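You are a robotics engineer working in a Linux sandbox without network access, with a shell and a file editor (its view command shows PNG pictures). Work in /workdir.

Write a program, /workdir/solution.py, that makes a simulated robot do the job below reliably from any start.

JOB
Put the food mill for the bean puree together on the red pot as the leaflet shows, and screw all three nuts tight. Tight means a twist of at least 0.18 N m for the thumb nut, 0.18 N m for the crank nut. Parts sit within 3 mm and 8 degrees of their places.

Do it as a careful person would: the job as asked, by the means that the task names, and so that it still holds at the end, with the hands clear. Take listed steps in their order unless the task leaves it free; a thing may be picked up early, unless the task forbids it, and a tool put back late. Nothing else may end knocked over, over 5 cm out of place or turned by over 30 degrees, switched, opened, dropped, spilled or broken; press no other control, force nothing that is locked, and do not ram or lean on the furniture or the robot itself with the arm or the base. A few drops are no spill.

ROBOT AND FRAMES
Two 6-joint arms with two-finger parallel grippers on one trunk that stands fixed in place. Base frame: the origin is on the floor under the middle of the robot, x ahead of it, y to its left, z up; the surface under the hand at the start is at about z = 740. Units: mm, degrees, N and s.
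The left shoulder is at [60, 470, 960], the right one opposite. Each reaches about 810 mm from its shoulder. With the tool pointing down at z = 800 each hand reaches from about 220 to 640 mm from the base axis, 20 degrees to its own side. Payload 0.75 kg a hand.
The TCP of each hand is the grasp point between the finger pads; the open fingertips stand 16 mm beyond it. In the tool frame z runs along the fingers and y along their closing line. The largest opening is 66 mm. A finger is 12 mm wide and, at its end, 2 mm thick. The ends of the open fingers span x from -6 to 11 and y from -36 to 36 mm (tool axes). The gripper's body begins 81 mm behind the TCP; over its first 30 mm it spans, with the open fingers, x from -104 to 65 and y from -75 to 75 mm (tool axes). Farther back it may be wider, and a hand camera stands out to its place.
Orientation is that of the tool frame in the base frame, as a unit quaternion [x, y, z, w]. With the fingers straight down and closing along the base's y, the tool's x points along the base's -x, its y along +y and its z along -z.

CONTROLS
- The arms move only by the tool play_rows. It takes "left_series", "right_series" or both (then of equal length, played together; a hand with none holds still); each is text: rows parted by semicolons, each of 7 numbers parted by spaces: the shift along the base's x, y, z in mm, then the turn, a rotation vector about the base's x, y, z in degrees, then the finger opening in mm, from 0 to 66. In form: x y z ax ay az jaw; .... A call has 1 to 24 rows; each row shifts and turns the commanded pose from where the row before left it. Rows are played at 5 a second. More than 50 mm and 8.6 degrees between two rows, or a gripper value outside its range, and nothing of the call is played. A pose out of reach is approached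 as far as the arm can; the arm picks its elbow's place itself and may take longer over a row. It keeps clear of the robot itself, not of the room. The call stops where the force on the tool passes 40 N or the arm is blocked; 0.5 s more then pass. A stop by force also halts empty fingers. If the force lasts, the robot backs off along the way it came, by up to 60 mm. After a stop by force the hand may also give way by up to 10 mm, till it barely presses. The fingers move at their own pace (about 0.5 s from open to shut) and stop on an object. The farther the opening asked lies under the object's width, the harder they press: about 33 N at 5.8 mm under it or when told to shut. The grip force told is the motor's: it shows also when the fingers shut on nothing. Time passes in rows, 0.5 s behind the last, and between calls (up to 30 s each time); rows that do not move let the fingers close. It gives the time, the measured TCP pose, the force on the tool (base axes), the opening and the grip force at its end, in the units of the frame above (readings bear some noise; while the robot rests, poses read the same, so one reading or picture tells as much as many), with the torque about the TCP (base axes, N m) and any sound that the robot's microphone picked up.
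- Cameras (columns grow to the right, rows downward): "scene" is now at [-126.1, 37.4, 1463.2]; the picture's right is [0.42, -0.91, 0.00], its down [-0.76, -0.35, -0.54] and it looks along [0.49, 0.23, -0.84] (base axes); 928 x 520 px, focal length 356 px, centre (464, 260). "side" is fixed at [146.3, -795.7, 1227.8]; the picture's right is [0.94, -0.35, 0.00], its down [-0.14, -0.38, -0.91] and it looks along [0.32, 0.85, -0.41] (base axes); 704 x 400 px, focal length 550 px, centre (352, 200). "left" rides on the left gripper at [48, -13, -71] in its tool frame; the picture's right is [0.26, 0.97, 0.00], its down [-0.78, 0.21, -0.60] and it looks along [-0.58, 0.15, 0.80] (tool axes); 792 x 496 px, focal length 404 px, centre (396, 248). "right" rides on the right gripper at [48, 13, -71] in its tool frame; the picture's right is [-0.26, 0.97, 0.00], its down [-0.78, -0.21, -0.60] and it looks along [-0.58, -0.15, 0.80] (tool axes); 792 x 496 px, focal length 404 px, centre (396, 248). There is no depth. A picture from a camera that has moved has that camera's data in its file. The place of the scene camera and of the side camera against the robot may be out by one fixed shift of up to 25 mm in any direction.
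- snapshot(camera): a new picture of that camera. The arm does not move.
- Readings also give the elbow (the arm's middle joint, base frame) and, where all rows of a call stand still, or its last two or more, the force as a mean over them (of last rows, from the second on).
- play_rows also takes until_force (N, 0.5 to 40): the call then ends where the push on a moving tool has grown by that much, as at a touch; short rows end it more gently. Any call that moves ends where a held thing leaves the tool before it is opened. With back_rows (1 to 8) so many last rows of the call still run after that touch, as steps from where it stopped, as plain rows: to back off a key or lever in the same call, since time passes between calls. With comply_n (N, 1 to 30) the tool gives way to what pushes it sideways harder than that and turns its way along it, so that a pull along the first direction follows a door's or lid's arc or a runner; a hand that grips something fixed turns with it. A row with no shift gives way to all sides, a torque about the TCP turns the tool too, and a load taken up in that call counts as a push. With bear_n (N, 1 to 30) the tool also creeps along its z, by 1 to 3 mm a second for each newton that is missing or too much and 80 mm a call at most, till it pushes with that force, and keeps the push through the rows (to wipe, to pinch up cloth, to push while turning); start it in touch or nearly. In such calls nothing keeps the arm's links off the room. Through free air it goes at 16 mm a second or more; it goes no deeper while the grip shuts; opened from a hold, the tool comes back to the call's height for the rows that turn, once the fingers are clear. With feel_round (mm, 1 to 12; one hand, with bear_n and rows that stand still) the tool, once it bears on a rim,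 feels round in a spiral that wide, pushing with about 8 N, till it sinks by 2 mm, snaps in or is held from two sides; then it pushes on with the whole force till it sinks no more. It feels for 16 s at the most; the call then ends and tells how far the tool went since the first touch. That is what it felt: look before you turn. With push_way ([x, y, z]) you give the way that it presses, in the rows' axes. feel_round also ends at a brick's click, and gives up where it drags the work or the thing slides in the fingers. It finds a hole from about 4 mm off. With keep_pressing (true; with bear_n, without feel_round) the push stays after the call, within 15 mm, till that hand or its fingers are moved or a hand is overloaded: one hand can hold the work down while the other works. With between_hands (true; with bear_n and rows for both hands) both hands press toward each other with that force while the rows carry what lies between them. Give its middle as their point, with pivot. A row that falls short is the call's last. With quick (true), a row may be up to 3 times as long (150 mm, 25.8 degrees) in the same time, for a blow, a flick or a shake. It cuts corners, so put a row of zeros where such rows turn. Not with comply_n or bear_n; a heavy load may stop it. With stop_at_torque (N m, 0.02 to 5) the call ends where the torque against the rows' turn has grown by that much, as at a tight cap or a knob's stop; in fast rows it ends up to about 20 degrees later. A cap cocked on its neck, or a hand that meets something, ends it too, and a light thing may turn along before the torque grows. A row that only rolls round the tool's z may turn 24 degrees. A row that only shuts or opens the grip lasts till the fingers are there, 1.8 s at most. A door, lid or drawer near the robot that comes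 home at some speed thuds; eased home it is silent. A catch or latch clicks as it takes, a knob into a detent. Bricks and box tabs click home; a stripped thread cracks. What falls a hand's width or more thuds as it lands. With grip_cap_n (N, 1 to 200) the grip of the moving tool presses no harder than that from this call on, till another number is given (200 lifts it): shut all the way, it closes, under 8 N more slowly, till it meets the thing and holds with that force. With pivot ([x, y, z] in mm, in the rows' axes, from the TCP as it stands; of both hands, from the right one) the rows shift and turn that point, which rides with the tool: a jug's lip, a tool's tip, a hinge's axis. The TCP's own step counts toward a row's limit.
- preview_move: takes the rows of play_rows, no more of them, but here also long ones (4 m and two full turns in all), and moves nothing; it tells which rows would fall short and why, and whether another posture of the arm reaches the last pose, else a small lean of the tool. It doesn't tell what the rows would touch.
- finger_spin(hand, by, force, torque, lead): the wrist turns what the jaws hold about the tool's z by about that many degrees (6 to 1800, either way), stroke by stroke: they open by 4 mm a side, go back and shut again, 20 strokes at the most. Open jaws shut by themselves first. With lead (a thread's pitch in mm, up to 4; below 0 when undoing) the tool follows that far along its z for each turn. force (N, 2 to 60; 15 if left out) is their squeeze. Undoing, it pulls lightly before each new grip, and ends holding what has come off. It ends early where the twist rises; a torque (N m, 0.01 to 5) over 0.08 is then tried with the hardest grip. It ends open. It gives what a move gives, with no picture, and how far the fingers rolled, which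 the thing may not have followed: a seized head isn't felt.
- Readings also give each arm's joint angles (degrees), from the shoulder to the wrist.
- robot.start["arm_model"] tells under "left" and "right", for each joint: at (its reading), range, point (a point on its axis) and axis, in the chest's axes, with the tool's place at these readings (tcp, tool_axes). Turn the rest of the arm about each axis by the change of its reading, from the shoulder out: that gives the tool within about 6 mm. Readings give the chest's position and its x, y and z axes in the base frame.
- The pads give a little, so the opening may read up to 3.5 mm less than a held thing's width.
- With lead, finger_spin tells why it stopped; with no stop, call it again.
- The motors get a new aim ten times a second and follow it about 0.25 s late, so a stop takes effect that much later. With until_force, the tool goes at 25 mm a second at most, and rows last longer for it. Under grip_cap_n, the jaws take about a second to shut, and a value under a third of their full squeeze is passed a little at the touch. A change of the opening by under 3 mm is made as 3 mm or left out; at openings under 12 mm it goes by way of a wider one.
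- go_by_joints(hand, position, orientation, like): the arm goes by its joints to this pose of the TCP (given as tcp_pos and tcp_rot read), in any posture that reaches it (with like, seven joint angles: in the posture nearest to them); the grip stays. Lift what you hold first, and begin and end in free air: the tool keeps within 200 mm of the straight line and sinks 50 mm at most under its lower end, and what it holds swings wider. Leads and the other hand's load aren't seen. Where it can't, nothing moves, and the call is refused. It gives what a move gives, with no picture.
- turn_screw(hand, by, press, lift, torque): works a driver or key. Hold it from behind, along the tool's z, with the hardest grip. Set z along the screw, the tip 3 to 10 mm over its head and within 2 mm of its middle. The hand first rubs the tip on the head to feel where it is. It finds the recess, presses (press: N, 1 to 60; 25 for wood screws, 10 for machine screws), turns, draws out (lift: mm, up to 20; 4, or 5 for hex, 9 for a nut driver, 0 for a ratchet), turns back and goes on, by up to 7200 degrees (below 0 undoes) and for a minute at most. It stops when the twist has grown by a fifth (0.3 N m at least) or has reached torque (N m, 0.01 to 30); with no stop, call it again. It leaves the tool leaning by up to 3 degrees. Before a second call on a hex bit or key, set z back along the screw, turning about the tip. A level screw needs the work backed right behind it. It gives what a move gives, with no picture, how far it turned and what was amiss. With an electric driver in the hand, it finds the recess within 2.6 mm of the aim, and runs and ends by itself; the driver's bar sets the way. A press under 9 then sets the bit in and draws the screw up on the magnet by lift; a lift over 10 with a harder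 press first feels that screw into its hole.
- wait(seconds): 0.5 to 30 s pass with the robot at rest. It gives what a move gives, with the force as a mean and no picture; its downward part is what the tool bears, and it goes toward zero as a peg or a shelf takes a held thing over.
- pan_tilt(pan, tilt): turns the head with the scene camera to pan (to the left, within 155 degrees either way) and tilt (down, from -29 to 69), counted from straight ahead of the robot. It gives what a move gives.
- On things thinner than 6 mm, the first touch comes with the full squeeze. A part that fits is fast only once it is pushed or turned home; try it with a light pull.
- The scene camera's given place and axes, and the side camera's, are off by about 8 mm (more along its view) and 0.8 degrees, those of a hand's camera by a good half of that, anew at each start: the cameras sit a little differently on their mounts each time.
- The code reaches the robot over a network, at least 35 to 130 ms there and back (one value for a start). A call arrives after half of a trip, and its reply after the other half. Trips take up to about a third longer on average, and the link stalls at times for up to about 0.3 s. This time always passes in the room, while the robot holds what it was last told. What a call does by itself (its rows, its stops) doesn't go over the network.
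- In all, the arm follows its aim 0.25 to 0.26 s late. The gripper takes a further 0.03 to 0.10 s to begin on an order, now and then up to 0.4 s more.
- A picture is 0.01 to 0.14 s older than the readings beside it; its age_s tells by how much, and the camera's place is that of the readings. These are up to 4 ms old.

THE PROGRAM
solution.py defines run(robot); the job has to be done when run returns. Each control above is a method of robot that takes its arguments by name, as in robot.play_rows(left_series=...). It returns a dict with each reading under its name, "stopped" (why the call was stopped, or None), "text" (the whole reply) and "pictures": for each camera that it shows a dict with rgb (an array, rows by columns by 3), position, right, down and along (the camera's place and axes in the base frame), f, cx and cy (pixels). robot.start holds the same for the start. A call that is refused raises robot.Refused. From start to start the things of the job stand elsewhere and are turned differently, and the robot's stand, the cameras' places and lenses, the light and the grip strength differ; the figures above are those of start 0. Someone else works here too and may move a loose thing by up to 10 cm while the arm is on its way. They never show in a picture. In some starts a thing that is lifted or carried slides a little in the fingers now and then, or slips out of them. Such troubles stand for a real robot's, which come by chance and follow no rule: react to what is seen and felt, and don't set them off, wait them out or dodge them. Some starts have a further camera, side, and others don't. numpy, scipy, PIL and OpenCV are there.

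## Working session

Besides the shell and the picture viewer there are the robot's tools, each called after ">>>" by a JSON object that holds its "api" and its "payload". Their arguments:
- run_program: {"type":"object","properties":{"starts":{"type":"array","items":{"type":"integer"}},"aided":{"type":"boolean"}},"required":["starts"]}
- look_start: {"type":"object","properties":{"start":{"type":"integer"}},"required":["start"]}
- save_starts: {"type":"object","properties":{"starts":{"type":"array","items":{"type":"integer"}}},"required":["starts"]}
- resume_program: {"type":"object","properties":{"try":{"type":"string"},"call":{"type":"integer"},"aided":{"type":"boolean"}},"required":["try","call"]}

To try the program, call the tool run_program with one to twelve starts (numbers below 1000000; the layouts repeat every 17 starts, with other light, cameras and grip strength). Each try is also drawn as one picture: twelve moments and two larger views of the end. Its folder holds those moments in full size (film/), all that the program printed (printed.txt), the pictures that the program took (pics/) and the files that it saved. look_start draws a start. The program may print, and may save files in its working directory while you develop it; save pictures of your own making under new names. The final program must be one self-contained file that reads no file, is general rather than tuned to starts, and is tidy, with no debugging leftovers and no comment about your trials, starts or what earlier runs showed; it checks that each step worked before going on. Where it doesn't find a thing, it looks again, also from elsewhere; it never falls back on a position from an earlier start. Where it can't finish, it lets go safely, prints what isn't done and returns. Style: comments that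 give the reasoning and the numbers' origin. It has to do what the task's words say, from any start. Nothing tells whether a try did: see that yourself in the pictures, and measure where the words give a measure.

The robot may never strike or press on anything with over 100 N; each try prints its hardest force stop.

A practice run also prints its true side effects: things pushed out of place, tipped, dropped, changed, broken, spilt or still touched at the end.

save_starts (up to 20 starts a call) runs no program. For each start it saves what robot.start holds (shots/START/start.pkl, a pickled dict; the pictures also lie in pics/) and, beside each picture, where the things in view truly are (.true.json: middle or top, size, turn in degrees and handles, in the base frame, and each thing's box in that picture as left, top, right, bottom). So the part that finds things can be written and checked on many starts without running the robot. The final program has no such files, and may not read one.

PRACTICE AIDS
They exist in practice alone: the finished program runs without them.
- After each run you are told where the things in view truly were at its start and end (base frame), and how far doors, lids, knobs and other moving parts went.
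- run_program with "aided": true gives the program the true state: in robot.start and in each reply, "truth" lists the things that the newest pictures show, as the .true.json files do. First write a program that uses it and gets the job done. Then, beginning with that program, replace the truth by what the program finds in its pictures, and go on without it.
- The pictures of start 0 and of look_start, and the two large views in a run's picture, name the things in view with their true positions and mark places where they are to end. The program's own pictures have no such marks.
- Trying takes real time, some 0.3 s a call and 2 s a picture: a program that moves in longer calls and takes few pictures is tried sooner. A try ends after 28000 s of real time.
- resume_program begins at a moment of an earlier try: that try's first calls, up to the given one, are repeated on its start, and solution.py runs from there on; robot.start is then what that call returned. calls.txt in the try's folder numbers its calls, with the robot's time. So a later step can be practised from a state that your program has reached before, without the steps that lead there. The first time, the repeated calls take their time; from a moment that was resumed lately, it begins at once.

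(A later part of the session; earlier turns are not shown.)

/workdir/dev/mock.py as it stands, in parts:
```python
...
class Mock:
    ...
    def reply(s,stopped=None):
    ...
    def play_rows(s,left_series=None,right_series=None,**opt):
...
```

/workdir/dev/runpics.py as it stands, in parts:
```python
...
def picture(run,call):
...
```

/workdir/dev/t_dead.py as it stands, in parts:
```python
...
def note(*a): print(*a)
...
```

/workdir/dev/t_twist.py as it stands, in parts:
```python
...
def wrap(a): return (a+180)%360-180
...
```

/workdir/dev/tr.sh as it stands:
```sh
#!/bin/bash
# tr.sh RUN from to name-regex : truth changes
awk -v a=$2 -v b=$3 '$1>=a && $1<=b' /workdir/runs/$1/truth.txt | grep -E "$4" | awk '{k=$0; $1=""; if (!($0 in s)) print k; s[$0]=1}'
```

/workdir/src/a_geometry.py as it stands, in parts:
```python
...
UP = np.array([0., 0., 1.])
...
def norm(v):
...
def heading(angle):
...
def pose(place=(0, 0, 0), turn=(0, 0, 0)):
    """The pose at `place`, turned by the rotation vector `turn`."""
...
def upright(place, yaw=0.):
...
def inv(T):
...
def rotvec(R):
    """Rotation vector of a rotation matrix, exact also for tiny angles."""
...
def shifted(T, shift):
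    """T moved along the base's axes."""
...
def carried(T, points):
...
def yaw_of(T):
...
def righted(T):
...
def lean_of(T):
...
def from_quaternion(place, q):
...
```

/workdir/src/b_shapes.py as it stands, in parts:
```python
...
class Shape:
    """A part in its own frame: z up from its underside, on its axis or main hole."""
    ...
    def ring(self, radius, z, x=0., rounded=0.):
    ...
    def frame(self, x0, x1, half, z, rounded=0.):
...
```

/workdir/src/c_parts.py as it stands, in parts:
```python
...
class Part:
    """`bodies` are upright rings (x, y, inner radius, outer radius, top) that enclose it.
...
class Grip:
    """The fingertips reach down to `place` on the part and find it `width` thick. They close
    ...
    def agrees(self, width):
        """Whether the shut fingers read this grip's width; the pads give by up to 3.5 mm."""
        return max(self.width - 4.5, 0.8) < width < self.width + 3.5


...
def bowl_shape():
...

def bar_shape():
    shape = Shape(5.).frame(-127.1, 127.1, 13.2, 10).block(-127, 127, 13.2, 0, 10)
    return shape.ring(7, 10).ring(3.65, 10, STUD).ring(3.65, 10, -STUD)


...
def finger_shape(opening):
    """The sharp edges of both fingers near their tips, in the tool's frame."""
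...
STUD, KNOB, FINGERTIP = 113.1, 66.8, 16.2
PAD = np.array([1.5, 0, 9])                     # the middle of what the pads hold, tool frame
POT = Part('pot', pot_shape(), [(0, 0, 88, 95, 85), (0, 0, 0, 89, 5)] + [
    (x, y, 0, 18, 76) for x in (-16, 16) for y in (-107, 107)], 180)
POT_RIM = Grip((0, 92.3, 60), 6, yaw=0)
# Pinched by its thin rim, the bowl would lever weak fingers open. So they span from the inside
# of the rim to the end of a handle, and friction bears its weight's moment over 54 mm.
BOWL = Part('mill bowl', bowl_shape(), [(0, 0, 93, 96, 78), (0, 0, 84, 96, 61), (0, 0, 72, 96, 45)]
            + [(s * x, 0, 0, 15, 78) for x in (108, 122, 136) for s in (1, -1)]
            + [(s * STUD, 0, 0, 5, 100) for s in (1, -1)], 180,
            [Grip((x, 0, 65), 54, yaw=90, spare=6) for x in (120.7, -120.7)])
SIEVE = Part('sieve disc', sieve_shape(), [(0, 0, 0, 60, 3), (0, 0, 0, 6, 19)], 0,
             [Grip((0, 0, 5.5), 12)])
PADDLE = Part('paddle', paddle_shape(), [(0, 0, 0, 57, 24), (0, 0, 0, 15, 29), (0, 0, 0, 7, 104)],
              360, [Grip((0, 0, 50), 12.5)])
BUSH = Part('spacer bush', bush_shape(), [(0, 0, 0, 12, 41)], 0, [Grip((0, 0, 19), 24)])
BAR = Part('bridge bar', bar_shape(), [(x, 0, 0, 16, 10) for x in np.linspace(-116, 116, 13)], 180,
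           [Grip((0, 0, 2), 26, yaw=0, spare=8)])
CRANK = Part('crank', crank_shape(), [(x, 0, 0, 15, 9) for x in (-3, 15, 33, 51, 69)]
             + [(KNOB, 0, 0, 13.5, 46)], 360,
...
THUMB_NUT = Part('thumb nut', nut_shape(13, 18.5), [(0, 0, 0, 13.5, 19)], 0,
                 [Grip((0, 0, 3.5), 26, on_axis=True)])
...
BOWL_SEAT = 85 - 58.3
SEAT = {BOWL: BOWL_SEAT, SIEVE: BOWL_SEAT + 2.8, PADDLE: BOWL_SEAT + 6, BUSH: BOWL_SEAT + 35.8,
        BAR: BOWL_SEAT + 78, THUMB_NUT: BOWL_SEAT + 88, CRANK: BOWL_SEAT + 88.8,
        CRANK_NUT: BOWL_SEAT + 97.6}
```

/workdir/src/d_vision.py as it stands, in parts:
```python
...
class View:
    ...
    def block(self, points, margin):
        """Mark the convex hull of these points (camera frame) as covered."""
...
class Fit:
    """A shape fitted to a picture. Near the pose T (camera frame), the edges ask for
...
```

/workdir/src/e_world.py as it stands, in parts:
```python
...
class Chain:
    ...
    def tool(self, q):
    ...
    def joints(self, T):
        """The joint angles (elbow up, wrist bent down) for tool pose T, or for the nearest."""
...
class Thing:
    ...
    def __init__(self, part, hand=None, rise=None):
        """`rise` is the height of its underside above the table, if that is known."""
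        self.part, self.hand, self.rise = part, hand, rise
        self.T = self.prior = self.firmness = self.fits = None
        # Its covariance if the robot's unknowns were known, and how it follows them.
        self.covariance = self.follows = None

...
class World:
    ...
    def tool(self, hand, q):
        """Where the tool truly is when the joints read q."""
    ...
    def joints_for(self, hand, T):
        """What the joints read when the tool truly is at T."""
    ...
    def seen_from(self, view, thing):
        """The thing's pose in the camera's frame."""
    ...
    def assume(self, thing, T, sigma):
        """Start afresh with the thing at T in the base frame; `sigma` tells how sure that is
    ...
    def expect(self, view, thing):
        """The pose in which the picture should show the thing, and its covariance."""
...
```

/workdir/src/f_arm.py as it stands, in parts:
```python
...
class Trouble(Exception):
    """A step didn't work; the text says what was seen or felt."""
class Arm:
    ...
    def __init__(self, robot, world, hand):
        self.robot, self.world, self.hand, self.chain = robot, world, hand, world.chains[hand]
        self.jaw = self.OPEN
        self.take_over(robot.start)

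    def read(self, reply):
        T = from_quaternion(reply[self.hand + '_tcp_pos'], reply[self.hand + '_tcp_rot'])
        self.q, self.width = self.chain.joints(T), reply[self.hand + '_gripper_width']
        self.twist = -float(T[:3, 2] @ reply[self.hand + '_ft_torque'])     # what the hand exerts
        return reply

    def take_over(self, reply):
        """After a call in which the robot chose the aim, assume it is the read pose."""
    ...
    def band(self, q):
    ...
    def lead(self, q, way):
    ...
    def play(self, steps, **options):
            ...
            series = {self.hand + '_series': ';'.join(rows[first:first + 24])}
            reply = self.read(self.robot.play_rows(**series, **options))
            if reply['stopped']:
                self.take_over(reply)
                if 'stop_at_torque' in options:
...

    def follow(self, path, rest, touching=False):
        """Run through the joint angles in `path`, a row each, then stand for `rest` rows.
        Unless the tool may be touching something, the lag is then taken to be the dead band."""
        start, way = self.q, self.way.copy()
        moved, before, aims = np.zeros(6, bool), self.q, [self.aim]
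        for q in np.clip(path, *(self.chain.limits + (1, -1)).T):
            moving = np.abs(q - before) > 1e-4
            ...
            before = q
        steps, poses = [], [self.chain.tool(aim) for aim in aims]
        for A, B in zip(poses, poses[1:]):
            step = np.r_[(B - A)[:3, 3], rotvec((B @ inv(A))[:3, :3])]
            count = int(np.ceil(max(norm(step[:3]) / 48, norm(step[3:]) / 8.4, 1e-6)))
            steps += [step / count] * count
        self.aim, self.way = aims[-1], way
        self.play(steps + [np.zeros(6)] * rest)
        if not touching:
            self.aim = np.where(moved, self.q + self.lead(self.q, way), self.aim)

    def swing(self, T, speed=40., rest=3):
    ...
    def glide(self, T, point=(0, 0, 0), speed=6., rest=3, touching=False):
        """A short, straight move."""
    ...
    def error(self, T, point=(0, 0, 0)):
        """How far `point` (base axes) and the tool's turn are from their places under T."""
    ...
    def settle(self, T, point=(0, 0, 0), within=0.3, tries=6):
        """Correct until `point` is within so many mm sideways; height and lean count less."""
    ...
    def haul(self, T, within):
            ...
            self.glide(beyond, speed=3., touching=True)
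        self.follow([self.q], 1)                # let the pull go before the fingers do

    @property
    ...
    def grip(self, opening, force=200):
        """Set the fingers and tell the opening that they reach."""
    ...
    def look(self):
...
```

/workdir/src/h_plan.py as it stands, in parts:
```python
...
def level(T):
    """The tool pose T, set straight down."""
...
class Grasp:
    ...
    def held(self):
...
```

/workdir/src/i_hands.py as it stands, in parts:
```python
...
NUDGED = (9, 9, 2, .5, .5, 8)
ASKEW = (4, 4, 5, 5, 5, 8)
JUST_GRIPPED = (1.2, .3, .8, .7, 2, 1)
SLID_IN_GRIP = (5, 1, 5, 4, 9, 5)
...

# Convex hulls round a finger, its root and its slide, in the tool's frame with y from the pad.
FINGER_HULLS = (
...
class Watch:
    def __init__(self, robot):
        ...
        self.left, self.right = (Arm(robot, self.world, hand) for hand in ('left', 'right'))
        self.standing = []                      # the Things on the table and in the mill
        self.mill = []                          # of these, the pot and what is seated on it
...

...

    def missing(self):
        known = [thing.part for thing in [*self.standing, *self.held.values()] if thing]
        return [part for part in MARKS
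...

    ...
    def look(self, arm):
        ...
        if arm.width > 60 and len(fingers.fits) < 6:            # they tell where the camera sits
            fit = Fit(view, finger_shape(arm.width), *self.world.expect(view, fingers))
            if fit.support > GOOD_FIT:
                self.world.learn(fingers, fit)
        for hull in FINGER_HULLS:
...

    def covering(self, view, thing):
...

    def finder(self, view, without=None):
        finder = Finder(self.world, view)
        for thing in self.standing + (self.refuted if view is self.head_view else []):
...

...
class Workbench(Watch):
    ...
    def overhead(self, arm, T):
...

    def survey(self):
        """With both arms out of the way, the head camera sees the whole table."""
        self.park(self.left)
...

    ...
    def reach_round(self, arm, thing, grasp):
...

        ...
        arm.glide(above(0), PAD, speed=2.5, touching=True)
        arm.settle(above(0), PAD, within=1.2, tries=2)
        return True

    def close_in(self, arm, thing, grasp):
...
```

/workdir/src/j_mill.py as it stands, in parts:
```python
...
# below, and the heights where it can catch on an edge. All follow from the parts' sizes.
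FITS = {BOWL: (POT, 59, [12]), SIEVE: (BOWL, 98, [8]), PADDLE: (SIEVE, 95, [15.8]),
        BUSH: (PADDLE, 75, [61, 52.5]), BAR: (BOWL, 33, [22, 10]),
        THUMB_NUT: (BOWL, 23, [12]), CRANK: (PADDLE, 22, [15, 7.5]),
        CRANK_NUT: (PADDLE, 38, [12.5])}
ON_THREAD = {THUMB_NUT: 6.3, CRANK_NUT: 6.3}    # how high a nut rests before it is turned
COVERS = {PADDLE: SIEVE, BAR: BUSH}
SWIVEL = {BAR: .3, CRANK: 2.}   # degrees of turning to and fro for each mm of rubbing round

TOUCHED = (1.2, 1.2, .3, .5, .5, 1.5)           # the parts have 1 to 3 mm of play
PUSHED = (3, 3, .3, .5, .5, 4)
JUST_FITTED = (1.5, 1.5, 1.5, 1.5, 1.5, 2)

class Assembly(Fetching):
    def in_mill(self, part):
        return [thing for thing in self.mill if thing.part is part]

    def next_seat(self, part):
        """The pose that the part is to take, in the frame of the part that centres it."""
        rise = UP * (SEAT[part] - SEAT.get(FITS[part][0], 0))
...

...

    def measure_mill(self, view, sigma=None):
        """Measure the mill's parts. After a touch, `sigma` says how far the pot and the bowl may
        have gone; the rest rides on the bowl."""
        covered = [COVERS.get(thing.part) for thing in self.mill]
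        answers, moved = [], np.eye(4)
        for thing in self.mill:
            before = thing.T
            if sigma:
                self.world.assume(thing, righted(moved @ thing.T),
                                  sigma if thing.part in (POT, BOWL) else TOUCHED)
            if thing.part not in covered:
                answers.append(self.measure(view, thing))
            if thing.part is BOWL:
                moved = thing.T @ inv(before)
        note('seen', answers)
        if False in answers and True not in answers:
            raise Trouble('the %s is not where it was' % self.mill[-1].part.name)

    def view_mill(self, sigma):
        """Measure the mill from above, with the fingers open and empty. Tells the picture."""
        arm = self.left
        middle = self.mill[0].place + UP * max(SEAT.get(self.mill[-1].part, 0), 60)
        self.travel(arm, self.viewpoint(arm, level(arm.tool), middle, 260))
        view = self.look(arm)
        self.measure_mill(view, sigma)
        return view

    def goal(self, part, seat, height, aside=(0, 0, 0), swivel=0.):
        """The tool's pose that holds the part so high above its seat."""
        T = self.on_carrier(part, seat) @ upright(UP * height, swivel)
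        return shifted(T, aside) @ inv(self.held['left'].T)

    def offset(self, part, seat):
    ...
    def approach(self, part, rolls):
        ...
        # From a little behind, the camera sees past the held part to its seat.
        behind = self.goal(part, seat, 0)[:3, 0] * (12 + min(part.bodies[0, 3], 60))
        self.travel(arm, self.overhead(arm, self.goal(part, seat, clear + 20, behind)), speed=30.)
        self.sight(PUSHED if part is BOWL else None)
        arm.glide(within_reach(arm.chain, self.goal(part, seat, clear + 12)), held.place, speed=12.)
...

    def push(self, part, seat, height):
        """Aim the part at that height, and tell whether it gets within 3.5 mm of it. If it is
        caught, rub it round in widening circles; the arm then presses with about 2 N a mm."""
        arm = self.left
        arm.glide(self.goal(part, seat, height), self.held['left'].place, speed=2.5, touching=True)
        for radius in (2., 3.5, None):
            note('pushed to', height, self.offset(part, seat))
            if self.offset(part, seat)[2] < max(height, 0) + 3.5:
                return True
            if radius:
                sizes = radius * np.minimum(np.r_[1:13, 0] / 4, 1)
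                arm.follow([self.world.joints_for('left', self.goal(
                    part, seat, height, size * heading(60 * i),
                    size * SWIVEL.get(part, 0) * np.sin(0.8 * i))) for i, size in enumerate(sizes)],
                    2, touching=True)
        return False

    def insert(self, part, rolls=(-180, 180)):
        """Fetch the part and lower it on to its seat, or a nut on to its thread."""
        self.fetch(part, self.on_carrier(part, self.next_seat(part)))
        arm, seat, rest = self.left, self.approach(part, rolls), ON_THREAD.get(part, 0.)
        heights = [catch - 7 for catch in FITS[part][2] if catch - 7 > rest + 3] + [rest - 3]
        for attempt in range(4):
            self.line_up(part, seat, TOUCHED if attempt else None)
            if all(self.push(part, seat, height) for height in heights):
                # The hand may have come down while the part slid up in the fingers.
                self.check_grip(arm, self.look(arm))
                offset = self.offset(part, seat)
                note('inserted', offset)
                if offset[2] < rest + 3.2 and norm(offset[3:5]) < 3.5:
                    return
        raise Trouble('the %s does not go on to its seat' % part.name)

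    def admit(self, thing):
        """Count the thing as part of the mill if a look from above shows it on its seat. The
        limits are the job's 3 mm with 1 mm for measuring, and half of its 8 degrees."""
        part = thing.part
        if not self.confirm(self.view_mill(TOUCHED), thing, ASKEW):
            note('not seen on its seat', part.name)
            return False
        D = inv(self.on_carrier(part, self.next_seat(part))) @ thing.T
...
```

```bash
cd /workdir && sed -n '340,352p' runs/024_start48/calls.txt | cut -c1-250; sed -n '/checkpoint 6_0/,/checkpoint 6_1/p' runs/024_start48/notes.txt | cut -c1-200 | grep -v "in hand\|seen" | tail -22; dev/tr.sh 024_start48 335 375 "thumb nut|bowl" | cut -c1-120 | tail -50
```

```text
340 762.4 s play_rows
341 762.4 s snapshot
342 764.0 s play_rows
343 765.0 s play_rows
344 768.5 s play_rows
345 769.5 s play_rows
346 770.5 s play_rows
347 770.6 s snapshot
348 772.3 s play_rows
349 773.0 s play_rows
350 773.8 s play_rows
351 774.6 s play_rows
352 775.4 s play_rows
[297 644s] inserted [ 2.21  0.47  6.73 -0.51 -0.66 -0.14]
[298 647s] stroke 0.3 0.04 None
[304 656s] regrip: nut up 6.62 [413.43 331.23] err [-1.16 -0.04 -1.21 -0.11  0.15] w 24.6 drag 0.09
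[306 666s] stroke 1.21 0.1 None
[310 672s] regrip: nut up 5.59 [412.61 332.99] err [-0.64 -0.28 -0.9   0.01  0.11] w 25.2 drag 0.07
[312 682s] stroke 2.13 0.07 None
[317 690s] regrip: nut up 4.39 [411.34 334.51] err [-1.16  0.53 -1.2  -0.14  0.03] w 25.0 drag 0.12
[319 702s] stroke 3.05 0.11 None
[324 710s] regrip: nut up 3.85 [410.23 334.14] err [-0.21 -0.04 -0.38 -0.02 -0.37] w 25.0 drag 0.07
[326 722s] stroke 3.97 0.12 None
[330 728s] regrip: nut up 2.12 [411.04 334.34] err [-0.01 -1.03  1.61 -0.28 -0.76] w 24.6 drag 0.06
[332 739s] stroke 4.88 0.13 None
[336 745s] regrip: nut up 1.89 [410.73 334.12] err [ 0.41 -1.2   2.44 -0.28 -0.77] w 24.8 drag 0.07
[338 758s] stroke 5.8 0.14 None
[343 765s] regrip: nut up 0.7 [410.08 333.77] err [ 0.65 -0.76 -0.03 -0.02 -0.37] w 25.0 drag 0.05
[344 768s] stroke 6.05 -0.22 ft hand): the torque grew by the amount asked; the
[348 772s] regrip: nut up 0.65 [410.3  333.71] err [ 0.22 -0.81 -0.56 -0.01 -0.01] w 24.6 drag 0.09
[372 793s] STOPPED stopped in row 1 (left hand): the held thing left the tool; the commanded pose is now the measured one
[372 793s] TROUBLE the left arm was stopped: stopped in row 1 (left hand): the held thing left the tool; the commanded pose is now the measured one
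[381 807s]   moved thumb nut 0.03 0.88 [12.51 10.83 -0.98 -3.67  3.39 -0.01]
[381 807s] placed thumb nut [ -1.19 -16.33   0.3 ] 5.13 0.0
[381 807s] === checkpoint 6_1 call 381 cpu 179
335 mill bowl [433.0, 221.0, 817.0] yaw 100.0 tilt 0 [767.0, 867.0]
335 thumb nut [538.0, -137.0, 749.0] yaw 4.0 tilt 0 [740.0, 759.0]
335 thumb nut [414.0, 333.0, 866.0] yaw 176.0 tilt 0 [856.0, 875.0]
336 thumb nut [414.0, 332.0, 866.0] yaw 177.0 tilt 0 [856.0, 875.0]
337 thumb nut [414.0, 333.0, 865.0] yaw -78.0 tilt 0 [856.0, 875.0]
338 thumb nut [414.0, 332.0, 865.0] yaw -153.0 tilt 0 [855.0, 875.0]
339 thumb nut [414.0, 332.0, 865.0] yaw -153.0 tilt 0 [855.0, 874.0]
343 thumb nut [413.0, 332.0, 865.0] yaw -152.0 tilt 0 [855.0, 874.0]
344 thumb nut [414.0, 332.0, 864.0] yaw 131.0 tilt 0 [855.0, 874.0]
350 thumb nut [414.0, 332.0, 864.0] yaw 129.0 tilt 0 [855.0, 874.0]
351 thumb nut [414.0, 332.0, 864.0] yaw 128.0 tilt 0 [855.0, 874.0]
352 thumb nut [414.0, 332.0, 864.0] yaw 126.0 tilt 0 [855.0, 874.0]
353 thumb nut [414.0, 332.0, 864.0] yaw 124.0 tilt 0 [855.0, 874.0]
354 thumb nut [414.0, 333.0, 864.0] yaw 122.0 tilt 0 [855.0, 874.0]
355 mill bowl [433.0, 221.0, 817.0] yaw 99.0 tilt 0 [767.0, 867.0]
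356 thumb nut [414.0, 333.0, 864.0] yaw 121.0 tilt 0 [855.0, 874.0]
358 thumb nut [415.0, 333.0, 864.0] yaw 121.0 tilt 0 [855.0, 874.0]
361 thumb nut [416.0, 333.0, 864.0] yaw 120.0 tilt 0 [855.0, 874.0]
362 mill bowl [433.0, 221.0, 817.0] yaw 98.0 tilt 0 [767.0, 867.0]
363 thumb nut [418.0, 333.0, 864.0] yaw 120.0 tilt 0 [855.0, 874.0]
364 thumb nut [418.0, 333.0, 864.0] yaw 117.0 tilt 0 [855.0, 874.0]
365 mill bowl [433.0, 221.0, 817.0] yaw 97.0 tilt 0 [767.0, 867.0]
365 thumb nut [419.0, 333.0, 864.0] yaw 115.0 tilt 0 [855.0, 874.0]
367 thumb nut [420.0, 333.0, 864.0] yaw 115.0 tilt 0 [855.0, 874.0]
369 mill bowl [434.0, 221.0, 817.0] yaw 96.0 tilt 0 [767.0, 867.0]
369 thumb nut [421.0, 333.0, 864.0] yaw 114.0 tilt 0 [855.0, 874.0]
370 thumb nut [422.0, 333.0, 864.0] yaw 114.0 tilt 0 [855.0, 874.0]
371 thumb nut [423.0, 333.0, 864.0] yaw 113.0 tilt 0 [855.0, 874.0]
372 mill bowl [433.0, 221.0, 817.0] yaw 92.0 tilt 0 [767.0, 867.0]
372 thumb nut [430.0, 334.0, 864.0] yaw 109.0 tilt 0 [855.0, 874.0]
```

```bash
cd /workdir && dev/tr.sh 024_start40 250 335 "bowl|paddle|bush|bar|sieve" | cut -c1-120 | awk '$1<=258 || $1>=328'
```

```text
250 mill bowl [459.0, 139.0, 817.0] yaw -140.0 tilt 0 [767.0, 867.0]
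250 sieve disc [459.0, 140.0, 779.0] yaw -105.0 tilt 0 [770.0, 789.0]
250 mill paddle [458.0, 140.0, 825.0] yaw -140.0 tilt 0 [773.0, 877.0]
250 spacer bush [458.0, 141.0, 824.0] yaw 178.0 tilt 0 [803.0, 844.0]
250 bridge bar [459.0, 138.0, 878.0] yaw -140.0 tilt 0 [873.0, 884.0]
252 bridge bar [456.0, 140.0, 875.0] yaw -140.0 tilt 1 [869.0, 881.0]
253 bridge bar [457.0, 139.0, 874.0] yaw -140.0 tilt 0 [868.0, 879.0]
254 bridge bar [459.0, 138.0, 876.0] yaw -140.0 tilt 0 [871.0, 882.0]
255 bridge bar [459.0, 138.0, 868.0] yaw -140.0 tilt 1 [861.0, 875.0]
256 spacer bush [458.0, 140.0, 824.0] yaw 178.0 tilt 0 [803.0, 844.0]
256 bridge bar [459.0, 138.0, 861.0] yaw -140.0 tilt 1 [854.0, 868.0]
257 mill bowl [459.0, 138.0, 817.0] yaw -140.0 tilt 0 [767.0, 867.0]
257 sieve disc [459.0, 139.0, 779.0] yaw -105.0 tilt 0 [770.0, 789.0]
257 bridge bar [459.0, 137.0, 861.0] yaw -140.0 tilt 1 [853.0, 869.0]
258 bridge bar [459.0, 137.0, 861.0] yaw -140.0 tilt 2 [852.0, 870.0]
328 bridge bar [457.0, 140.0, 878.0] yaw -140.0 tilt 0 [873.0, 883.0]
329 bridge bar [459.0, 138.0, 864.0] yaw -140.0 tilt 0 [859.0, 869.0]
330 bridge bar [459.0, 138.0, 850.0] yaw -140.0 tilt 0 [845.0, 855.0]
332 bridge bar [459.0, 139.0, 850.0] yaw -140.0 tilt 0 [845.0, 855.0]
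```

```bash
cd /workdir && cat src/b_shapes.py; cat dev/runpics.py; sed -n '1,60p' dev/lib.py
```

```text
# ----------------------------------------------------------------------------------------
# Models of the parts: their visible edges, and the surfaces that hide edges.
# ----------------------------------------------------------------------------------------

class Shape:
    """A part in its own frame: z up from its underside, on its axis or main hole."""

    def __init__(self, spacing):
        self.spacing = spacing                  # mm between the sampled edge points
        self.points, self.tangents, self.radii = np.zeros((0, 3)), np.zeros((0, 3)), np.zeros(0)
        self.walls, self.cones, self.blocks = [], [], []

    def curve(self, points, rounded=0.):
        """A sharp edge along the points, or the axis of a tube or fillet of radius `rounded`."""
        points = np.asarray(points, float)
        for side in ((1, -1) if rounded else (0,)):
            self.points = np.vstack([self.points, (points[1:] + points[:-1]) / 2])
            self.tangents = np.vstack([self.tangents, np.diff(points, axis=0)])
            self.radii = np.r_[self.radii, np.full(len(points) - 1, side * rounded)]
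        return self

    def steps(self, length, least=2):
        return max(least, int(round(length / self.spacing))) + 1

    def line(self, a, b, rounded=0.):
        return self.curve(np.linspace(a, b, self.steps(round(norm(np.subtract(a, b))))), rounded)

    def ring(self, radius, z, x=0., rounded=0.):
        angle = np.linspace(0, 2 * np.pi, self.steps(6.3 * round(radius), 14))
        radius = radius / np.cos(angle[1] / 2)  # the chords' middles then lie on the circle
        return self.curve(np.c_[x + radius * np.cos(angle), radius * np.sin(angle), z + 0 * angle],
                          rounded)

    def frame(self, x0, x1, half, z, rounded=0.):
        corners = [(x0, -half, z), (x1, -half, z), (x1, half, z), (x0, half, z)]
        for i in range(4):
            self.line(corners[i - 1], corners[i], rounded)
        return self

    def turned(self, profile, rings=(), walls=(), x=0.):
        """A surface of revolution through the (radius, z) points of `profile`. Of these,
        `rings` make a circular edge, and the stretches that start at `walls` an outline."""
        for i, (a, b) in enumerate(zip(profile, profile[1:])):
            self.cones.append((x, *a, *b))
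            if i in walls:
                self.walls.append(self.cones[-1])
        for i in rings:
            self.ring(*profile[i], x)
        return self

    def block(self, x0, x1, half, z0, z1):
        self.blocks.append(np.array([[x0, -half, z0], [x1, half, z1]], float))
        return self

    def edges(self, eye):
        """Points and directions of all edges and of the outlines as seen from `eye`."""
        aside = np.cross(self.tangents, eye - self.points)
        aside *= (self.radii / (np.linalg.norm(aside, axis=1) + 1e-9))[:, None]
        points, tangents = [self.points + aside], [self.tangents]
        for x, r0, z0, r1, z1 in self.walls:
            slope = (r1 - r0) / (z1 - z0)
            offset = eye[:2] - (x, 0)
            cosine = (r0 + slope * (eye[2] - z0)) / max(norm(offset), 1e-6)
            if abs(cosine) >= 1:
                continue
            share = np.linspace(0.1, 0.9, self.steps(round(abs(z1 - z0)), 4))[:, None]
            for side in (1, -1):
                out = heading(bearing(offset) + side * np.arccos(cosine) / RAD)
                a, b = r0 * out + (x, 0, z0), r1 * out + (x, 0, z1)
                points.append(a + share * (b - a))
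                tangents.append(0 * share + (b - a))
        tangents = np.vstack(tangents)
        return np.vstack(points), tangents / np.linalg.norm(tangents, axis=1)[:, None]

    def hides(self, points, eye):
        """Which of the points (in this frame) lie behind one of the surfaces."""
        ray = eye - points
        length = np.linalg.norm(ray, axis=1)
        start = 0.8 / length                    # a surface doesn't hide its own edge
        hidden = np.zeros(len(points), bool)
        with np.errstate(divide='ignore', invalid='ignore'):
            for x, r0, z0, r1, z1 in self.cones:
                p = points[:, :2] - (x, 0)
                if abs(z1 - z0) < 1e-6:
                    t = (z0 - points[:, 2]) / ray[:, 2]
                    r = np.linalg.norm(p + t[:, None] * ray[:, :2], axis=1)
                    hidden |= (t > start) & (t < 1) & (r > min(r0, r1)) & (r < max(r0, r1))
                    continue
                slope = (r1 - r0) / (z1 - z0)
                r, dr = r0 + slope * (points[:, 2] - z0), slope * ray[:, 2]
                a = (ray[:, :2] ** 2).sum(1) - dr ** 2
                b = (p * ray[:, :2]).sum(1) - r * dr
                root = np.sqrt(b * b - a * ((p ** 2).sum(1) - r ** 2))
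                for t in ((root - b) / a, (-root - b) / a):
                    z = points[:, 2] + t * ray[:, 2]
                    hidden |= (t > start) & (t < 1) & (z > min(z0, z1)) & (z < max(z0, z1))
            for box in self.blocks:
                t = (box[:, None] - points) / ray
                enter, leave = t.min(0).max(1), t.max(0).min(1)
                hidden |= (leave > np.maximum(enter, 0) + start) & (enter < 1)
        return hidden
import glob,json,cv2,numpy as np,functools,os
@functools.lru_cache(None)
def _index(run):
    calls=[int(l.split()[0]) for l in open('/workdir/runs/%s/calls.txt'%run) if 'snapshot' in l]
    files=[f for f in sorted(glob.glob('/workdir/runs/%s/pics/*.png'%run),key=lambda f:int(os.path.basename(f).split('_')[0])) if not os.path.basename(f).startswith('000')]
    return dict(zip(calls[-len(files):],files))
def picfile(run,call): return _index(run)[call]
def picture(run,call):
    f=picfile(run,call); p=json.load(open(f[:-4]+'.json')); p['rgb']=cv2.imread(f)[...,::-1].copy(); return p
import glob,os,pickle,json,sys
_src=os.path.join(os.path.dirname(os.path.abspath(__file__)),'..','src')
for _f in sorted(glob.glob(_src+'/[a-y]_*.py')): exec(compile(open(_f).read(),_f,'exec'))
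np.set_printoptions(suppress=True,linewidth=200,precision=2)
def overlay(view,items,scale=2,crop=None,pad=25):
    """items: (shape,T,others,color)"""
    im=cv2.resize(view.rgb[...,::-1],None,fx=scale,fy=scale,interpolation=cv2.INTER_CUBIC); allp=[]
    for it in items:
        o=Outline(view,it[0],it[1],it[2] if len(it)>2 else ())
        for p in o.pixels: cv2.circle(im,tuple(np.rint(((p+.5)*scale-.5)*16).astype(int)),16,it[3] if len(it)>3 else (0,255,0),-1,cv2.LINE_AA,4)
        allp.append(o.pixels)
    allp=np.vstack(allp) if allp else []
    if crop and len(allp):
        lo=np.maximum((allp.min(0)-pad)*scale,0).astype(int); hi=((allp.max(0)+pad)*scale).astype(int); im=im[lo[1]:hi[1],lo[0]:hi[0]]
    return im
def sheet(ims,path,cols=3,w=620,h=420,labels=None):
    W=np.zeros((h*((len(ims)+cols-1)//cols),w*cols,3),np.uint8)
    for k,im in enumerate(ims):
        s=min(w/im.shape[1],h/im.shape[0]); im=cv2.resize(im,(int(im.shape[1]*s),int(im.shape[0]*s)),interpolation=cv2.INTER_AREA if s<1 else cv2.INTER_CUBIC)
        if labels: cv2.putText(im,str(labels[k]),(3,14),0,.5,(255,0,255),1)
        W[k//cols*h:k//cols*h+im.shape[0],k%cols*w:k%cols*w+im.shape[1]]=im
    cv2.imwrite(path,W)
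```

```bash
cd /workdir && python - <<'EOF'
import re
def sub(path, old, new, count=1):
    s=open(path).read()
    assert s.count(old)>=1, (path, old)
    assert count!=1 or s.count(old)==1, (path, old, s.count(old))
    open(path,'w').write(s.replace(old,new))
# ---- parts
p='src/c_parts.py'
sub(p,"return max(self.width - 4.5, 0.8) < width < self.width + 3.5","return self.width - 4.5 < width < self.width + 3.5")
sub(p,'''def bar_shape():
    shape = Shape(5.).frame(-127.1, 127.1, 13.2, 10).block(-127, 127, 13.2, 0, 10)
    return shape.ring(7, 10).ring(3.65, 10, STUD).ring(3.65, 10, -STUD)
''','''def with_bar(shape, z):
    """The shape, with the bridge bar added at the height z."""
    shape.frame(-127.1, 127.1, 13.2, z + 10).block(-127, 127, 13.2, z, z + 10)
    return shape.ring(7, z + 10).ring(3.65, z + 10, STUD).ring(3.65, z + 10, -STUD)
''')
sub(p,"""BAR = Part('bridge bar', bar_shape(), [(x, 0, 0, 16, 10) for x in np.linspace(-116, 116, 13)], 180,
           [Grip((0, 0, 2), 26, yaw=0, spare=8)])
""","""BAR = Part('bridge bar', with_bar(Shape(5.), 0),
           [(x, 0, 0, 16, 10) for x in np.linspace(-116, 116, 13)], 180,
           [Grip((0, 0, 2), 26, yaw=0, spare=8)])
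BRIDGED_BOWL = with_bar(bowl_shape(), 78)
""")
sub(p,"""POT_RIM = Grip((0, 92.3, 60), 6, yaw=0)
""","")
sub(p,"""SIEVE = Part('sieve disc'""","""RIMS = {POT: Grip((0, 92.3, 60), 6, yaw=0), BOWL: Grip((0, 94.8, 66), 2.3, yaw=0)}  # to draw by
SIEVE = Part('sieve disc'""")
# ---- world
p='src/e_world.py'
sub(p,"""        self.part, self.hand, self.rise = part, hand, rise
""","""        self.part, self.hand, self.rise = part, hand, rise
        self.shape = part and part.shape
""")
# ---- arm
p='src/f_arm.py'
sub(p,"""        self.jaw = self.OPEN
        self.take_over(robot.start)

    def read(self, reply):
        T = from_quaternion(reply[self.hand + '_tcp_pos'], reply[self.hand + '_tcp_rot'])
        self.q, self.width = self.chain.joints(T), reply[self.hand + '_gripper_width']
        self.twist = -float(T[:3, 2] @ reply[self.hand + '_ft_torque'])     # what the hand exerts
        return reply
""","""        self.jaw, self.other = self.OPEN, None
        self.take_over(robot.start)

    def read(self, reply):
        T = from_quaternion(reply[self.hand + '_tcp_pos'], reply[self.hand + '_tcp_rot'])
        self.q, self.width = self.chain.joints(T), reply[self.hand + '_gripper_width']
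        self.twist = -float(T[:3, 2] @ reply[self.hand + '_ft_torque'])     # what the hand exerts
        return reply
""")
sub(p,"""            reply = self.read(self.robot.play_rows(**series, **options))
""","""            reply = self.read(self.robot.play_rows(**series, **options))
            self.other.read(reply)              # it may have been pushed, or have sagged
""")
sub(p,"""        start, way = self.q, self.way.copy()
        moved, before, aims = np.zeros(6, bool), self.q, [self.aim]
""","""        start, way = self.q, self.way.copy()
        moved, before, aims = np.zeros(6, bool), self.q, []
""")
sub(p,"""        steps, poses = [], [self.chain.tool(aim) for aim in aims]
        for A, B in zip(poses, poses[1:]):
            step = np.r_[(B - A)[:3, 3], rotvec((B @ inv(A))[:3, :3])]
            count = int(np.ceil(max(norm(step[:3]) / 48, norm(step[3:]) / 8.4, 1e-6)))
            steps += [step / count] * count
        self.aim, self.way = aims[-1], way
        self.play(steps + [np.zeros(6)] * rest)
        if not touching:
            self.aim = np.where(moved, self.q + self.lead(self.q, way), self.aim)
""","""        self.way = way
        self.send(aims, rest)
        if not touching:
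            self.aim = np.where(moved, self.q + self.lead(self.q, way), self.aim)

    def relax(self):
        \"\"\"Aim at the middle of each dead band. The joints then have no pull on them, and don't
        creep when the wrist rolls or the fingers open.\"\"\"
        self.way = np.zeros(6)
        self.send([self.q + self.lead(self.q, self.way)], 0)
""")
sub(p,"""    def follow(self, path, rest, touching=False):
""","""    def send(self, aims, rest):
        \"\"\"Go through the aims, in rows no longer than the robot takes.\"\"\"
        steps, poses = [], [self.chain.tool(aim) for aim in [self.aim, *aims]]
        for A, B in zip(poses, poses[1:]):
            step = np.r_[(B - A)[:3, 3], rotvec((B @ inv(A))[:3, :3])]
            count = int(np.ceil(max(norm(step[:3]) / 48, norm(step[3:]) / 8.4, 1e-6)))
            steps += [step / count] * count
        self.aim = aims[-1]
        self.play(steps + [np.zeros(6)] * rest)

    def follow(self, path, rest, touching=False):
""")
sub(p,"""        self.follow([self.q], 1)                # let the pull go before the fingers do
""","""        self.relax()                            # let the pull go before the fingers do
""")
EOF
grep -n "part.shape\|\.shape" src/i_hands.py src/j_mill.py src/k_nuts.py src/g_find.py dev/hooks.py dev/mock.py
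```

```text
src/i_hands.py:85:        return [(other.part.shape, self.world.seen_from(view, other)) for other in others]
src/i_hands.py:88:        return Fit(view, thing.part.shape, *self.world.expect(view, thing),
src/i_hands.py:106:            other = Fit(view, thing.part.shape, *self.world.expect(view, moved),
src/i_hands.py:136:        fit = Fit(view, part.shape, seen, covariance, others)
src/i_hands.py:138:            fit = max(fit, Fit(view, part.shape, fit.T, covariance, others), key=lambda f: f.support)
src/i_hands.py:140:            fit = Fit(view, part.shape, best_yaw(view, part, fit.T, others), NEAR_FIT, others)
src/i_hands.py:167:                fit = Fit(view, part.shape, same, NEAR_FIT, self.covering(view, former))
src/g_find.py:87:            return self.cover(carried(T, part.shape.points))
src/g_find.py:99:                             self.maps.shape[2 - i] - 1).astype(np.int32) for i in (1, 0))
src/g_find.py:112:        wood = (warmth > .6 * np.percentile(warmth, 80)).reshape(places.shape[:2]).astype(np.uint8)
src/g_find.py:121:            points = carried(T, points[~part.shape.hides(points, eye)])
src/g_find.py:128:        points, tangents = part.shape.edges(eye)
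src/g_find.py:129:        keep = np.flatnonzero(~part.shape.hides(points, eye))
dev/hooks.py:43:    o=Outline(view,thing.part.shape,fit.T,bench.covering(view,thing))
dev/mock.py:138:            if p.shape is shape:
dev/mock.py:150:        return [(.5,T.copy()) for p,T in M.parts if p is part and T[2,3]<745 and np.all(T[:2,3]>area[0]) and np.all(T[:2,3]<area[1]) and not any(q is p and norm((U-T)[:3,3])<15 for q,U in s.known) and len(Outline(s.view,p.shape,inv(s.view.given)@T))>12]
```

```bash
cd /workdir && sed -n '/checkpoint 2_0/,/checkpoint 3_/p' runs/024_start43/notes.txt | cut -c1-200 | grep -v "in hand" | head -40; grep -n "sieve" runs/024_start43/fits.txt | head -40 | cut -c1-140
```

```text
[55 143s] === checkpoint 2_0 call 55 cpu 46
[60 158s] plan sieve disc ('left', 300, 44, 0, array([506., 430.]))
[69 177s] gripped sieve disc 10.8 [-0.6   0.   -0.45]
[77 195s] set down -0.37
[83 209s] plan sieve disc ('left', 30, 0, 0, False)
[91 222s] gripped sieve disc 10.8 [ 0.19 -0.   -0.35]
[95 229s] seen [None, None]
[97 232s] seen [None, True]
[99 236s] seen [None, None]
[99 236s] lined up [-0.3   0.46 13.99 -0.03 -0.37  0.23]
[100 239s] pushed to -3.0 [-0.07  0.43 -0.11  0.01 -0.22  0.23]
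[101 239s] inserted [-0.21  0.35  0.12  0.22 -0.07  0.23]
[105 246s] seen [None, True]
[105 246s] placed sieve disc [0.63 2.88 4.56] 0.73 -0.0
[105 246s] TROUBLE the sieve disc is not seen lying on its seat
[113 260s] seen [True, True]
[113 260s] placed sieve disc [-0.46  2.44  4.25] 1.02 -0.0
[113 260s] === checkpoint 2_1 call 113 cpu 59
[117 270s] plan sieve disc ('left', 0, 0, 0, False)
[120 274s]   moved sieve disc 0.58 0.95 [ 2.2   1.02 -2.71 -0.81  0.09  0.08]
[127 286s] gripped sieve disc 10.9 [0.68 0.   2.33]
[131 291s] seen [None, None]
[133 294s] seen [None, True]
[135 299s] seen [None, None]
[138 304s] lined up [ 1.33  0.09 12.92 -0.44 -0.56 -0.05]
[139 307s] pushed to -3.0 [-0.32 -0.48  0.25 -0.6   0.12 -0.05]
[140 307s] inserted [-0.34 -0.41  0.26  0.32  0.13 -0.06]
[144 314s] seen [None, True]
[144 314s] placed sieve disc [1.21 0.18 1.35] 0.14 0.0
[144 314s] === checkpoint 3_1 call 144 cpu 61
5:4 scene sieve disc  OK sup 0.82 shown 1.00 [-0.    0.   -0.36 -0.03 -0.15 -0.  ]
31:60 left sieve disc  OK sup 0.83 shown 1.00 [ 1.95 -2.93 -0.49 -0.02 -0.26 -0.  ]
33:63 left sieve disc  OK sup 0.79 shown 0.49 [-0.07 -0.35 -1.22  0.05  0.04 -0.06]
34:67 left sieve disc  OK sup 0.77 shown 0.63 [ 0.2  -0.47 -0.39  0.01  0.01 -0.02]
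35:71 left sieve disc held OK sup 0.79 shown 0.53 [-0.13  0.27 -0.28  0.23  0.2   0.02]
36:75 left sieve disc held OK sup 0.85 shown 0.54 [ 0.16 -0.32 -3.32 -0.36 -0.24 -0.01]
37:83 left sieve disc  OK sup 0.93 shown 1.00 [-0.35 -0.5   0.8   0.01 -0.09  0.  ]
38:86 left sieve disc  OK sup 0.96 shown 0.69 [ 0.3   0.11 -0.09  0.05 -0.02  0.02]
39:89 left sieve disc  OK sup 0.93 shown 0.56 [-0.06 -0.14 -0.41 -0.01  0.03 -0.02]
40:93 left sieve disc held OK sup 0.87 shown 0.36 [ 0.13 -0.07  0.14  0.14 -0.21 -0.  ]
41:95 left sieve disc held OK sup 0.86 shown 0.36 [-0.03 -0.07  0.01  0.06  0.03 -0.  ]
44:97 left sieve disc held OK sup 0.83 shown 0.36 [ 0.02  0.01 -0.07 -0.03  0.1   0.  ]
47:99 left sieve disc held OK sup 0.92 shown 0.36 [-0.    0.02 -0.06  0.03  0.06  0.  ]
50:101 left sieve disc held OK sup 0.87 shown 0.36 [-0.13 -0.08  0.24  0.21  0.14 -0.  ]
53:105 left sieve disc  OK sup 0.90 shown 1.00 [-1.94 -1.73  4.14  0.9  -0.36 -0.03]
56:113 left sieve disc  OK sup 0.85 shown 1.00 [ 0.81 -0.83 -0.49 -0.04 -0.21  0.01]
57:117 left sieve disc  OK sup 0.81 shown 1.00 [-0.59  0.94 -0.57  0.32  0.08  0.03]
58:120 left sieve disc  OK sup 0.95 shown 0.70 [ 1.34  0.88 -3.29 -0.85  0.34 -0.01]
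59:124 left sieve disc  OK sup 0.88 shown 0.55 [ 0.22  0.01 -0.07 -0.09  0.11  0.01]
60:129 left sieve disc held OK sup 0.91 shown 0.36 [-0.42 -0.06 -0.01  0.38  0.3  -0.01]
61:131 left sieve disc held OK sup 0.88 shown 0.36 [ 0.   -0.03  0.    0.   -0.07 -0.  ]
64:133 left sieve disc held OK sup 0.83 shown 0.36 [ 0.01  0.02 -0.03 -0.05  0.02  0.  ]
67:135 left sieve disc held OK sup 0.90 shown 0.36 [ 0.01  0.   -0.06  0.03  0.08 -0.  ]
70:140 left sieve disc held OK sup 0.88 shown 0.35 [-0.01  0.06  0.01  0.92  0.01 -0.01]
73:144 left sieve disc  OK sup 0.84 shown 1.00 [ 0.57  1.43  1.02  0.24 -0.24  0.02]
98:232 left sieve disc  -- sup 0.00 shown 0.00 [0. 0. 0. 0. 0. 0.]
102:234 left sieve disc  -- sup 0.00 shown 0.00 [0. 0. 0. 0. 0. 0.]
106:237 left sieve disc  -- sup 0.00 shown 0.00 [0. 0. 0. 0. 0. 0.]
110:244 left sieve disc  OK sup 0.68 shown 0.77 [ 0.15 -0.03  0.1  -0.32  0.18  0.  ]
```

```bash
cd /workdir && cat > /tmp/sub.py <<'EOF'
def sub(path, old, new, count=1):
    s=open(path).read()
    assert s.count(old)>=1, (path, old)
    assert count!=1 or s.count(old)==1, (path, old, s.count(old))
    open(path,'w').write(s.replace(old,new))
def cut(path, a, b):
    """remove and return the text from marker a up to (not including) marker b"""
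    s=open(path).read(); i=s.index(a); j=s.index(b,i) if b else len(s)
    open(path,'w').write(s[:i]+s[j:]); return s[i:j]
EOF
python - <<'EOF'
exec(open('/tmp/sub.py').read())
p='src/f_arm.py'
sub(p,'''    def relax(self):
        """Aim at the middle of each dead band. The joints then have no pull on them, and don't
        creep when the wrist rolls or the fingers open."""
        self.way = np.zeros(6)
        self.send([self.q + self.lead(self.q, self.way)], 0)
''','''    def relax(self, sink=0.):
        """Aim at the middle of each dead band, or `sink` mm under it. With no pull on them, the
        joints don't creep when the wrist rolls or the fingers open."""
        q, self.way = self.chain.joints(shifted(self.chain.tool(self.q), -sink * UP)), np.zeros(6)
        self.send([q + self.lead(q, self.way)], 0)
''')
p='src/i_hands.py'
sub(p,"""ASKEW = (4, 4, 5, 5, 5, 8)
""","""SEATED = (1.5, 1.5, .4, .5, .5, 2)              # the mill's parts have 1 to 3 mm of play
ASKEW = (4, 4, 5, 5, 5, 8)
PUSHED = (3, 3, .3, .5, .5, 4)
SHOVED = (18, 18, .3, .5, .5, 10)
""")
sub(p,"""# Convex hulls round a finger""","""COVERS = {PADDLE: SIEVE, BAR: BUSH}             # in the mill, the first hides the second

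# Convex hulls round a finger""")
sub(p,"""        self.standing = []                      # the Things on""","""        self.left.other, self.right.other = self.right, self.left
        self.standing = []                      # the Things on""")
sub(p,"""    def missing(self):
""","""    def in_mill(self, part):
        return [thing for thing in self.mill if thing.part is part]

    def missing(self):
""")
sub(p,"""            fit = Fit(view, finger_shape(arm.width), *self.world.expect(view, fingers))
            if fit.support > GOOD_FIT:
""","""            shape, (guess, covariance) = finger_shape(arm.width), self.world.expect(view, fingers)
            fit = Fit(view, shape, guess, covariance)
            if fit.support < .9:                # from this near, a far guess looks quite different
                fit = max(fit, Fit(view, shape, fit.T, covariance), key=lambda f: f.support)
            if fit.support > GOOD_FIT:
""")
sub(p,"""        return [(other.part.shape, self.world.seen_from(view, other)) for other in others]

    def fit(self, view, thing):
        return Fit(view, thing.part.shape, *self.world.expect(view, thing),
                   self.covering(view, thing))
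""","""        return [(other.shape, self.world.seen_from(view, other)) for other in others]

    def fit(self, view, thing):
        return Fit(view, thing.shape, *self.world.expect(view, thing), self.covering(view, thing))
""")
sub(p,"""            other = Fit(view, thing.part.shape, *self.world.expect(view, moved),
""","""            other = Fit(view, thing.shape, *self.world.expect(view, moved),
""")
sub(p,"""    def finder(self, view, without=None):
""",'''    def measure_mill(self, view, sigma=None):
        """Measure the mill's parts. After a touch, `sigma` says how far the bowl may have gone.
        The rest rides on it, and the pot keeps to its middle."""
        base, covered = self.mill[:2][-1], [COVERS.get(thing.part) for thing in self.mill]
        before = base.T
        if sigma:
            self.world.assume(base, righted(before), sigma)
        answers = [self.confirm(view, base, SHOVED) if sigma else self.measure(view, base)]
        moved = base.T @ inv(before)
        for thing in self.mill:
            if sigma and thing is not base:
                T = upright(base.place, yaw_of(thing.T)) if thing.part is POT else moved @ thing.T
                self.world.assume(thing, righted(T), SEATED)
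            if thing is not base and thing.part not in covered:
                answers.append(self.measure(view, thing))
        note('seen', answers)
        if answers[0] is False and True not in answers:
            raise Trouble('the %s is not where it was' % base.part.name)

    def finder(self, view, without=None):
''')
sub(p,"""    def survey(self):
""",'''    def view_mill(self, sigma):
        """Measure the mill from above, with the fingers open and empty. Tells the picture."""
        arm = self.left
        middle = self.mill[0].place + UP * max(SEAT.get(self.mill[-1].part, 0), 60)
        self.travel(arm, self.viewpoint(arm, level(arm.tool), middle, 260))
        view = self.look(arm)
        self.measure_mill(view, sigma)
        return view

    def survey(self):
''')
sub(p,"""        arm.settle(above(0), PAD, within=1.2, tries=2)
        return True
""","""        # If the hand stays high, it may be touching the table: then don't press on.
        arm.settle(above(max(arm.error(above(0), PAD)[2], 0)), PAD, within=1.2, tries=2)
        return True
""")
p='src/j_mill.py'
cut(p,"    def measure_mill(self","    def goal(self")
cut(p,"    def in_mill(self","    def next_seat")
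sub(p,"COVERS = {PADDLE: SIEVE, BAR: BUSH}\n","")
cut(p,"\nTOUCHED = (","\n\nclass Assembly")
sub(p,"TOUCHED if attempt else None","PUSHED if attempt else None")
cut(p,"    def push(self, part",None)
open(p,'a').write('''    def push(self, part, seat, height):
        """Aim the part at that height, and tell whether it gets within 3.5 mm of it or of where
        it rests. If it is caught, rub it round; the arm then presses with about 2 N a mm."""
        arm, low_enough = self.left, max(height, ON_THREAD.get(part, 0)) + 3.5
        arm.glide(self.goal(part, seat, height), self.held['left'].place, speed=2.5, touching=True)
        for radius in (2., 3.5):
            note('pushed to', height, self.offset(part, seat))
            if self.offset(part, seat)[2] > low_enough:
                self.stir(self.goal(part, seat, height), radius, SWIVEL.get(part, 0))
        return self.offset(part, seat)[2] < low_enough

    def stir(self, T, radius, swivel=0.):
        """Circle outward from the tool's pose T, go on round, and come back to the middle."""
        sizes = radius * np.minimum(np.r_[1:13, 0] / 4, 1)
        poses = [shifted(T @ upright((0, 0, 0), size * swivel * np.sin(0.8 * i)),
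                         size * heading(60 * i)) for i, size in enumerate(sizes)]
        self.left.follow([self.world.joints_for('left', P) for P in poses], 2, touching=True)

    def insert(self, part, rolls=(-180, 180)):
        """Fetch the part and lower it on to its seat, or a nut on to its thread. Tells how high
        it has stayed."""
        self.fetch(part, self.on_carrier(part, self.next_seat(part)))
        arm, seat, rest = self.left, self.approach(part, rolls), ON_THREAD.get(part, 0.)
        heights = [catch - 7 for catch in FITS[part][2] if catch - 7 >= rest + 3] + [rest - 3]
        for attempt in range(4):
            self.line_up(part, seat, PUSHED if attempt else None)
            all(self.push(part, seat, height) for height in heights)
            # The hand may have come down while the part slid up in the fingers.
            self.check_grip(arm, self.look(arm))
            offset = self.offset(part, seat)
            note('inserted', offset)
            if offset[2] < (SHOULDER if part is BAR else rest) + 3.5 and norm(offset[3:5]) < 3.5:
                return offset[2]
        raise Trouble('the %s does not go on to its seat' % part.name)

    def centre_shaft(self):
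        """The paddle has more play in the bowl than in the bar, so the bar may come to rest on
        the shaft's shoulder. Lead the shaft round by its tip, and the bar drops."""
        arm, T = self.left, level(self.left.tool)
        tips = self.mill[1].place + UP * (SEAT[BAR] - BOWL_SEAT + SHOULDER + BAR.height + 4)
        T = shifted(T, tips - carried(T, (3, 0, FINGERTIP)))       # the middle of the fingertips
        arm.jaw = 30.
        arm.glide(T, PAD)
        arm.settle(T, PAD, within=1., tries=3)
        arm.grip(0)
        note('shaft', arm.width)
        for radius in (1.5, 3.):
            self.stir(T, radius)
        arm.relax()
        self.withdraw(arm, 30)

    def admit(self, thing):
        """Count the thing as part of the mill if a look from above shows it on its seat. The
        limits are the job's 3 mm with 1 mm for measuring, and half of its 8 degrees. A nut on
        its stud can't be far off, so it is given twice as much."""
        part, seat = thing.part, self.next_seat(thing.part)
        D, view = inv(self.on_carrier(part, seat)) @ thing.T, self.view_mill(PUSHED)
        seat, rest = self.on_carrier(part, seat), ON_THREAD.get(part, 0)
        self.world.assume(thing, seat @ upright(UP * np.clip(D[2, 3], 0, rest), yaw_of(D)), SEATED)
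        if not self.confirm(view, thing, ASKEW):
            note('not seen on its seat', part.name)
            return False
        D = inv(self.on_carrier(part, self.next_seat(part))) @ thing.T
        note('placed', part.name, D[:3, 3], lean_of(D), wrap(yaw_of(D), part.period or 1e-3))
        if (max(norm(D[:2, 3]), lean_of(D)) > (8 if rest else 4) or D[2, 3] > rest + 4
                or abs(wrap(yaw_of(D), part.period or 1e-3)) > 8):
            return False
        thing.rise = None if rest else SEAT[part]
        self.mill.append(thing)
        if part is BAR:                         # it hides the handles, and shows the yaw for them
            self.mill[1].shape, thing.shape = BRIDGED_BOWL, Shape(1.)
        return True

    def put_on(self, part):
        height = self.insert(part)
        self.left.relax()
        thing = self.let_go(self.left, SEATED, None)
        if height > SHOULDER / 2:
            self.centre_shaft()
        if not self.admit(thing):
            raise Trouble('the %s is not seen lying on its seat' % part.name)
''')
sub(p,"""FITS = {BOWL: (POT, 59, [12]), SIEVE: (BOWL, 98, [8]), PADDLE: (SIEVE, 95, [15.8]),
        BUSH: (PADDLE, 75, [61, 52.5]), BAR: (BOWL, 33, [22, 10]),
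""","""FITS = {BOWL: (POT, 59, [12]), SIEVE: (BOWL, 98, [8]), PADDLE: (SIEVE, 95, [15.8]),
        BUSH: (PADDLE, 75, [61, 52.5]), BAR: (BOWL, 33, [22, 10]),
""")
sub(p,"""ON_THREAD = {THUMB_NUT: 6.3,""","""SHOULDER = FITS[BAR][2][1]                      # where the shaft's square ends
ON_THREAD = {THUMB_NUT: 6.3,""")
sub(p,'''    def goal(self, part, seat, height, aside=(0, 0, 0), swivel=0.):
        """The tool's pose that holds the part so high above its seat."""
        T = self.on_carrier(part, seat) @ upright(UP * height, swivel)
        return shifted(T, aside) @ inv(self.held['left'].T)
''','''    def goal(self, part, seat, height):
        """The tool's pose that holds the part so high above its seat."""
        return self.on_carrier(part, seat) @ pose(UP * height) @ inv(self.held['left'].T)
''')
sub(p,"""        behind = self.goal(part, seat, 0)[:3, 0] * (12 + min(part.bodies[0, 3], 60))
        self.travel(arm, self.overhead(arm, self.goal(part, seat, clear + 20, behind)), speed=30.)
""","""        behind = self.goal(part, seat, clear + 20) @ pose((12 + min(part.bodies[0, 3], 60), 0, 0))
        self.travel(arm, self.overhead(arm, behind), speed=30.)
""")
EOF
grep -n "SWIVEL" src/*.py
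```

```text
src/j_mill.py:165:SWIVEL = {BAR: .3, CRANK: 2.}   # degrees of turning to and fro for each mm of rubbing round
src/j_mill.py:227:                self.stir(self.goal(part, seat, height), radius, SWIVEL.get(part, 0))
```

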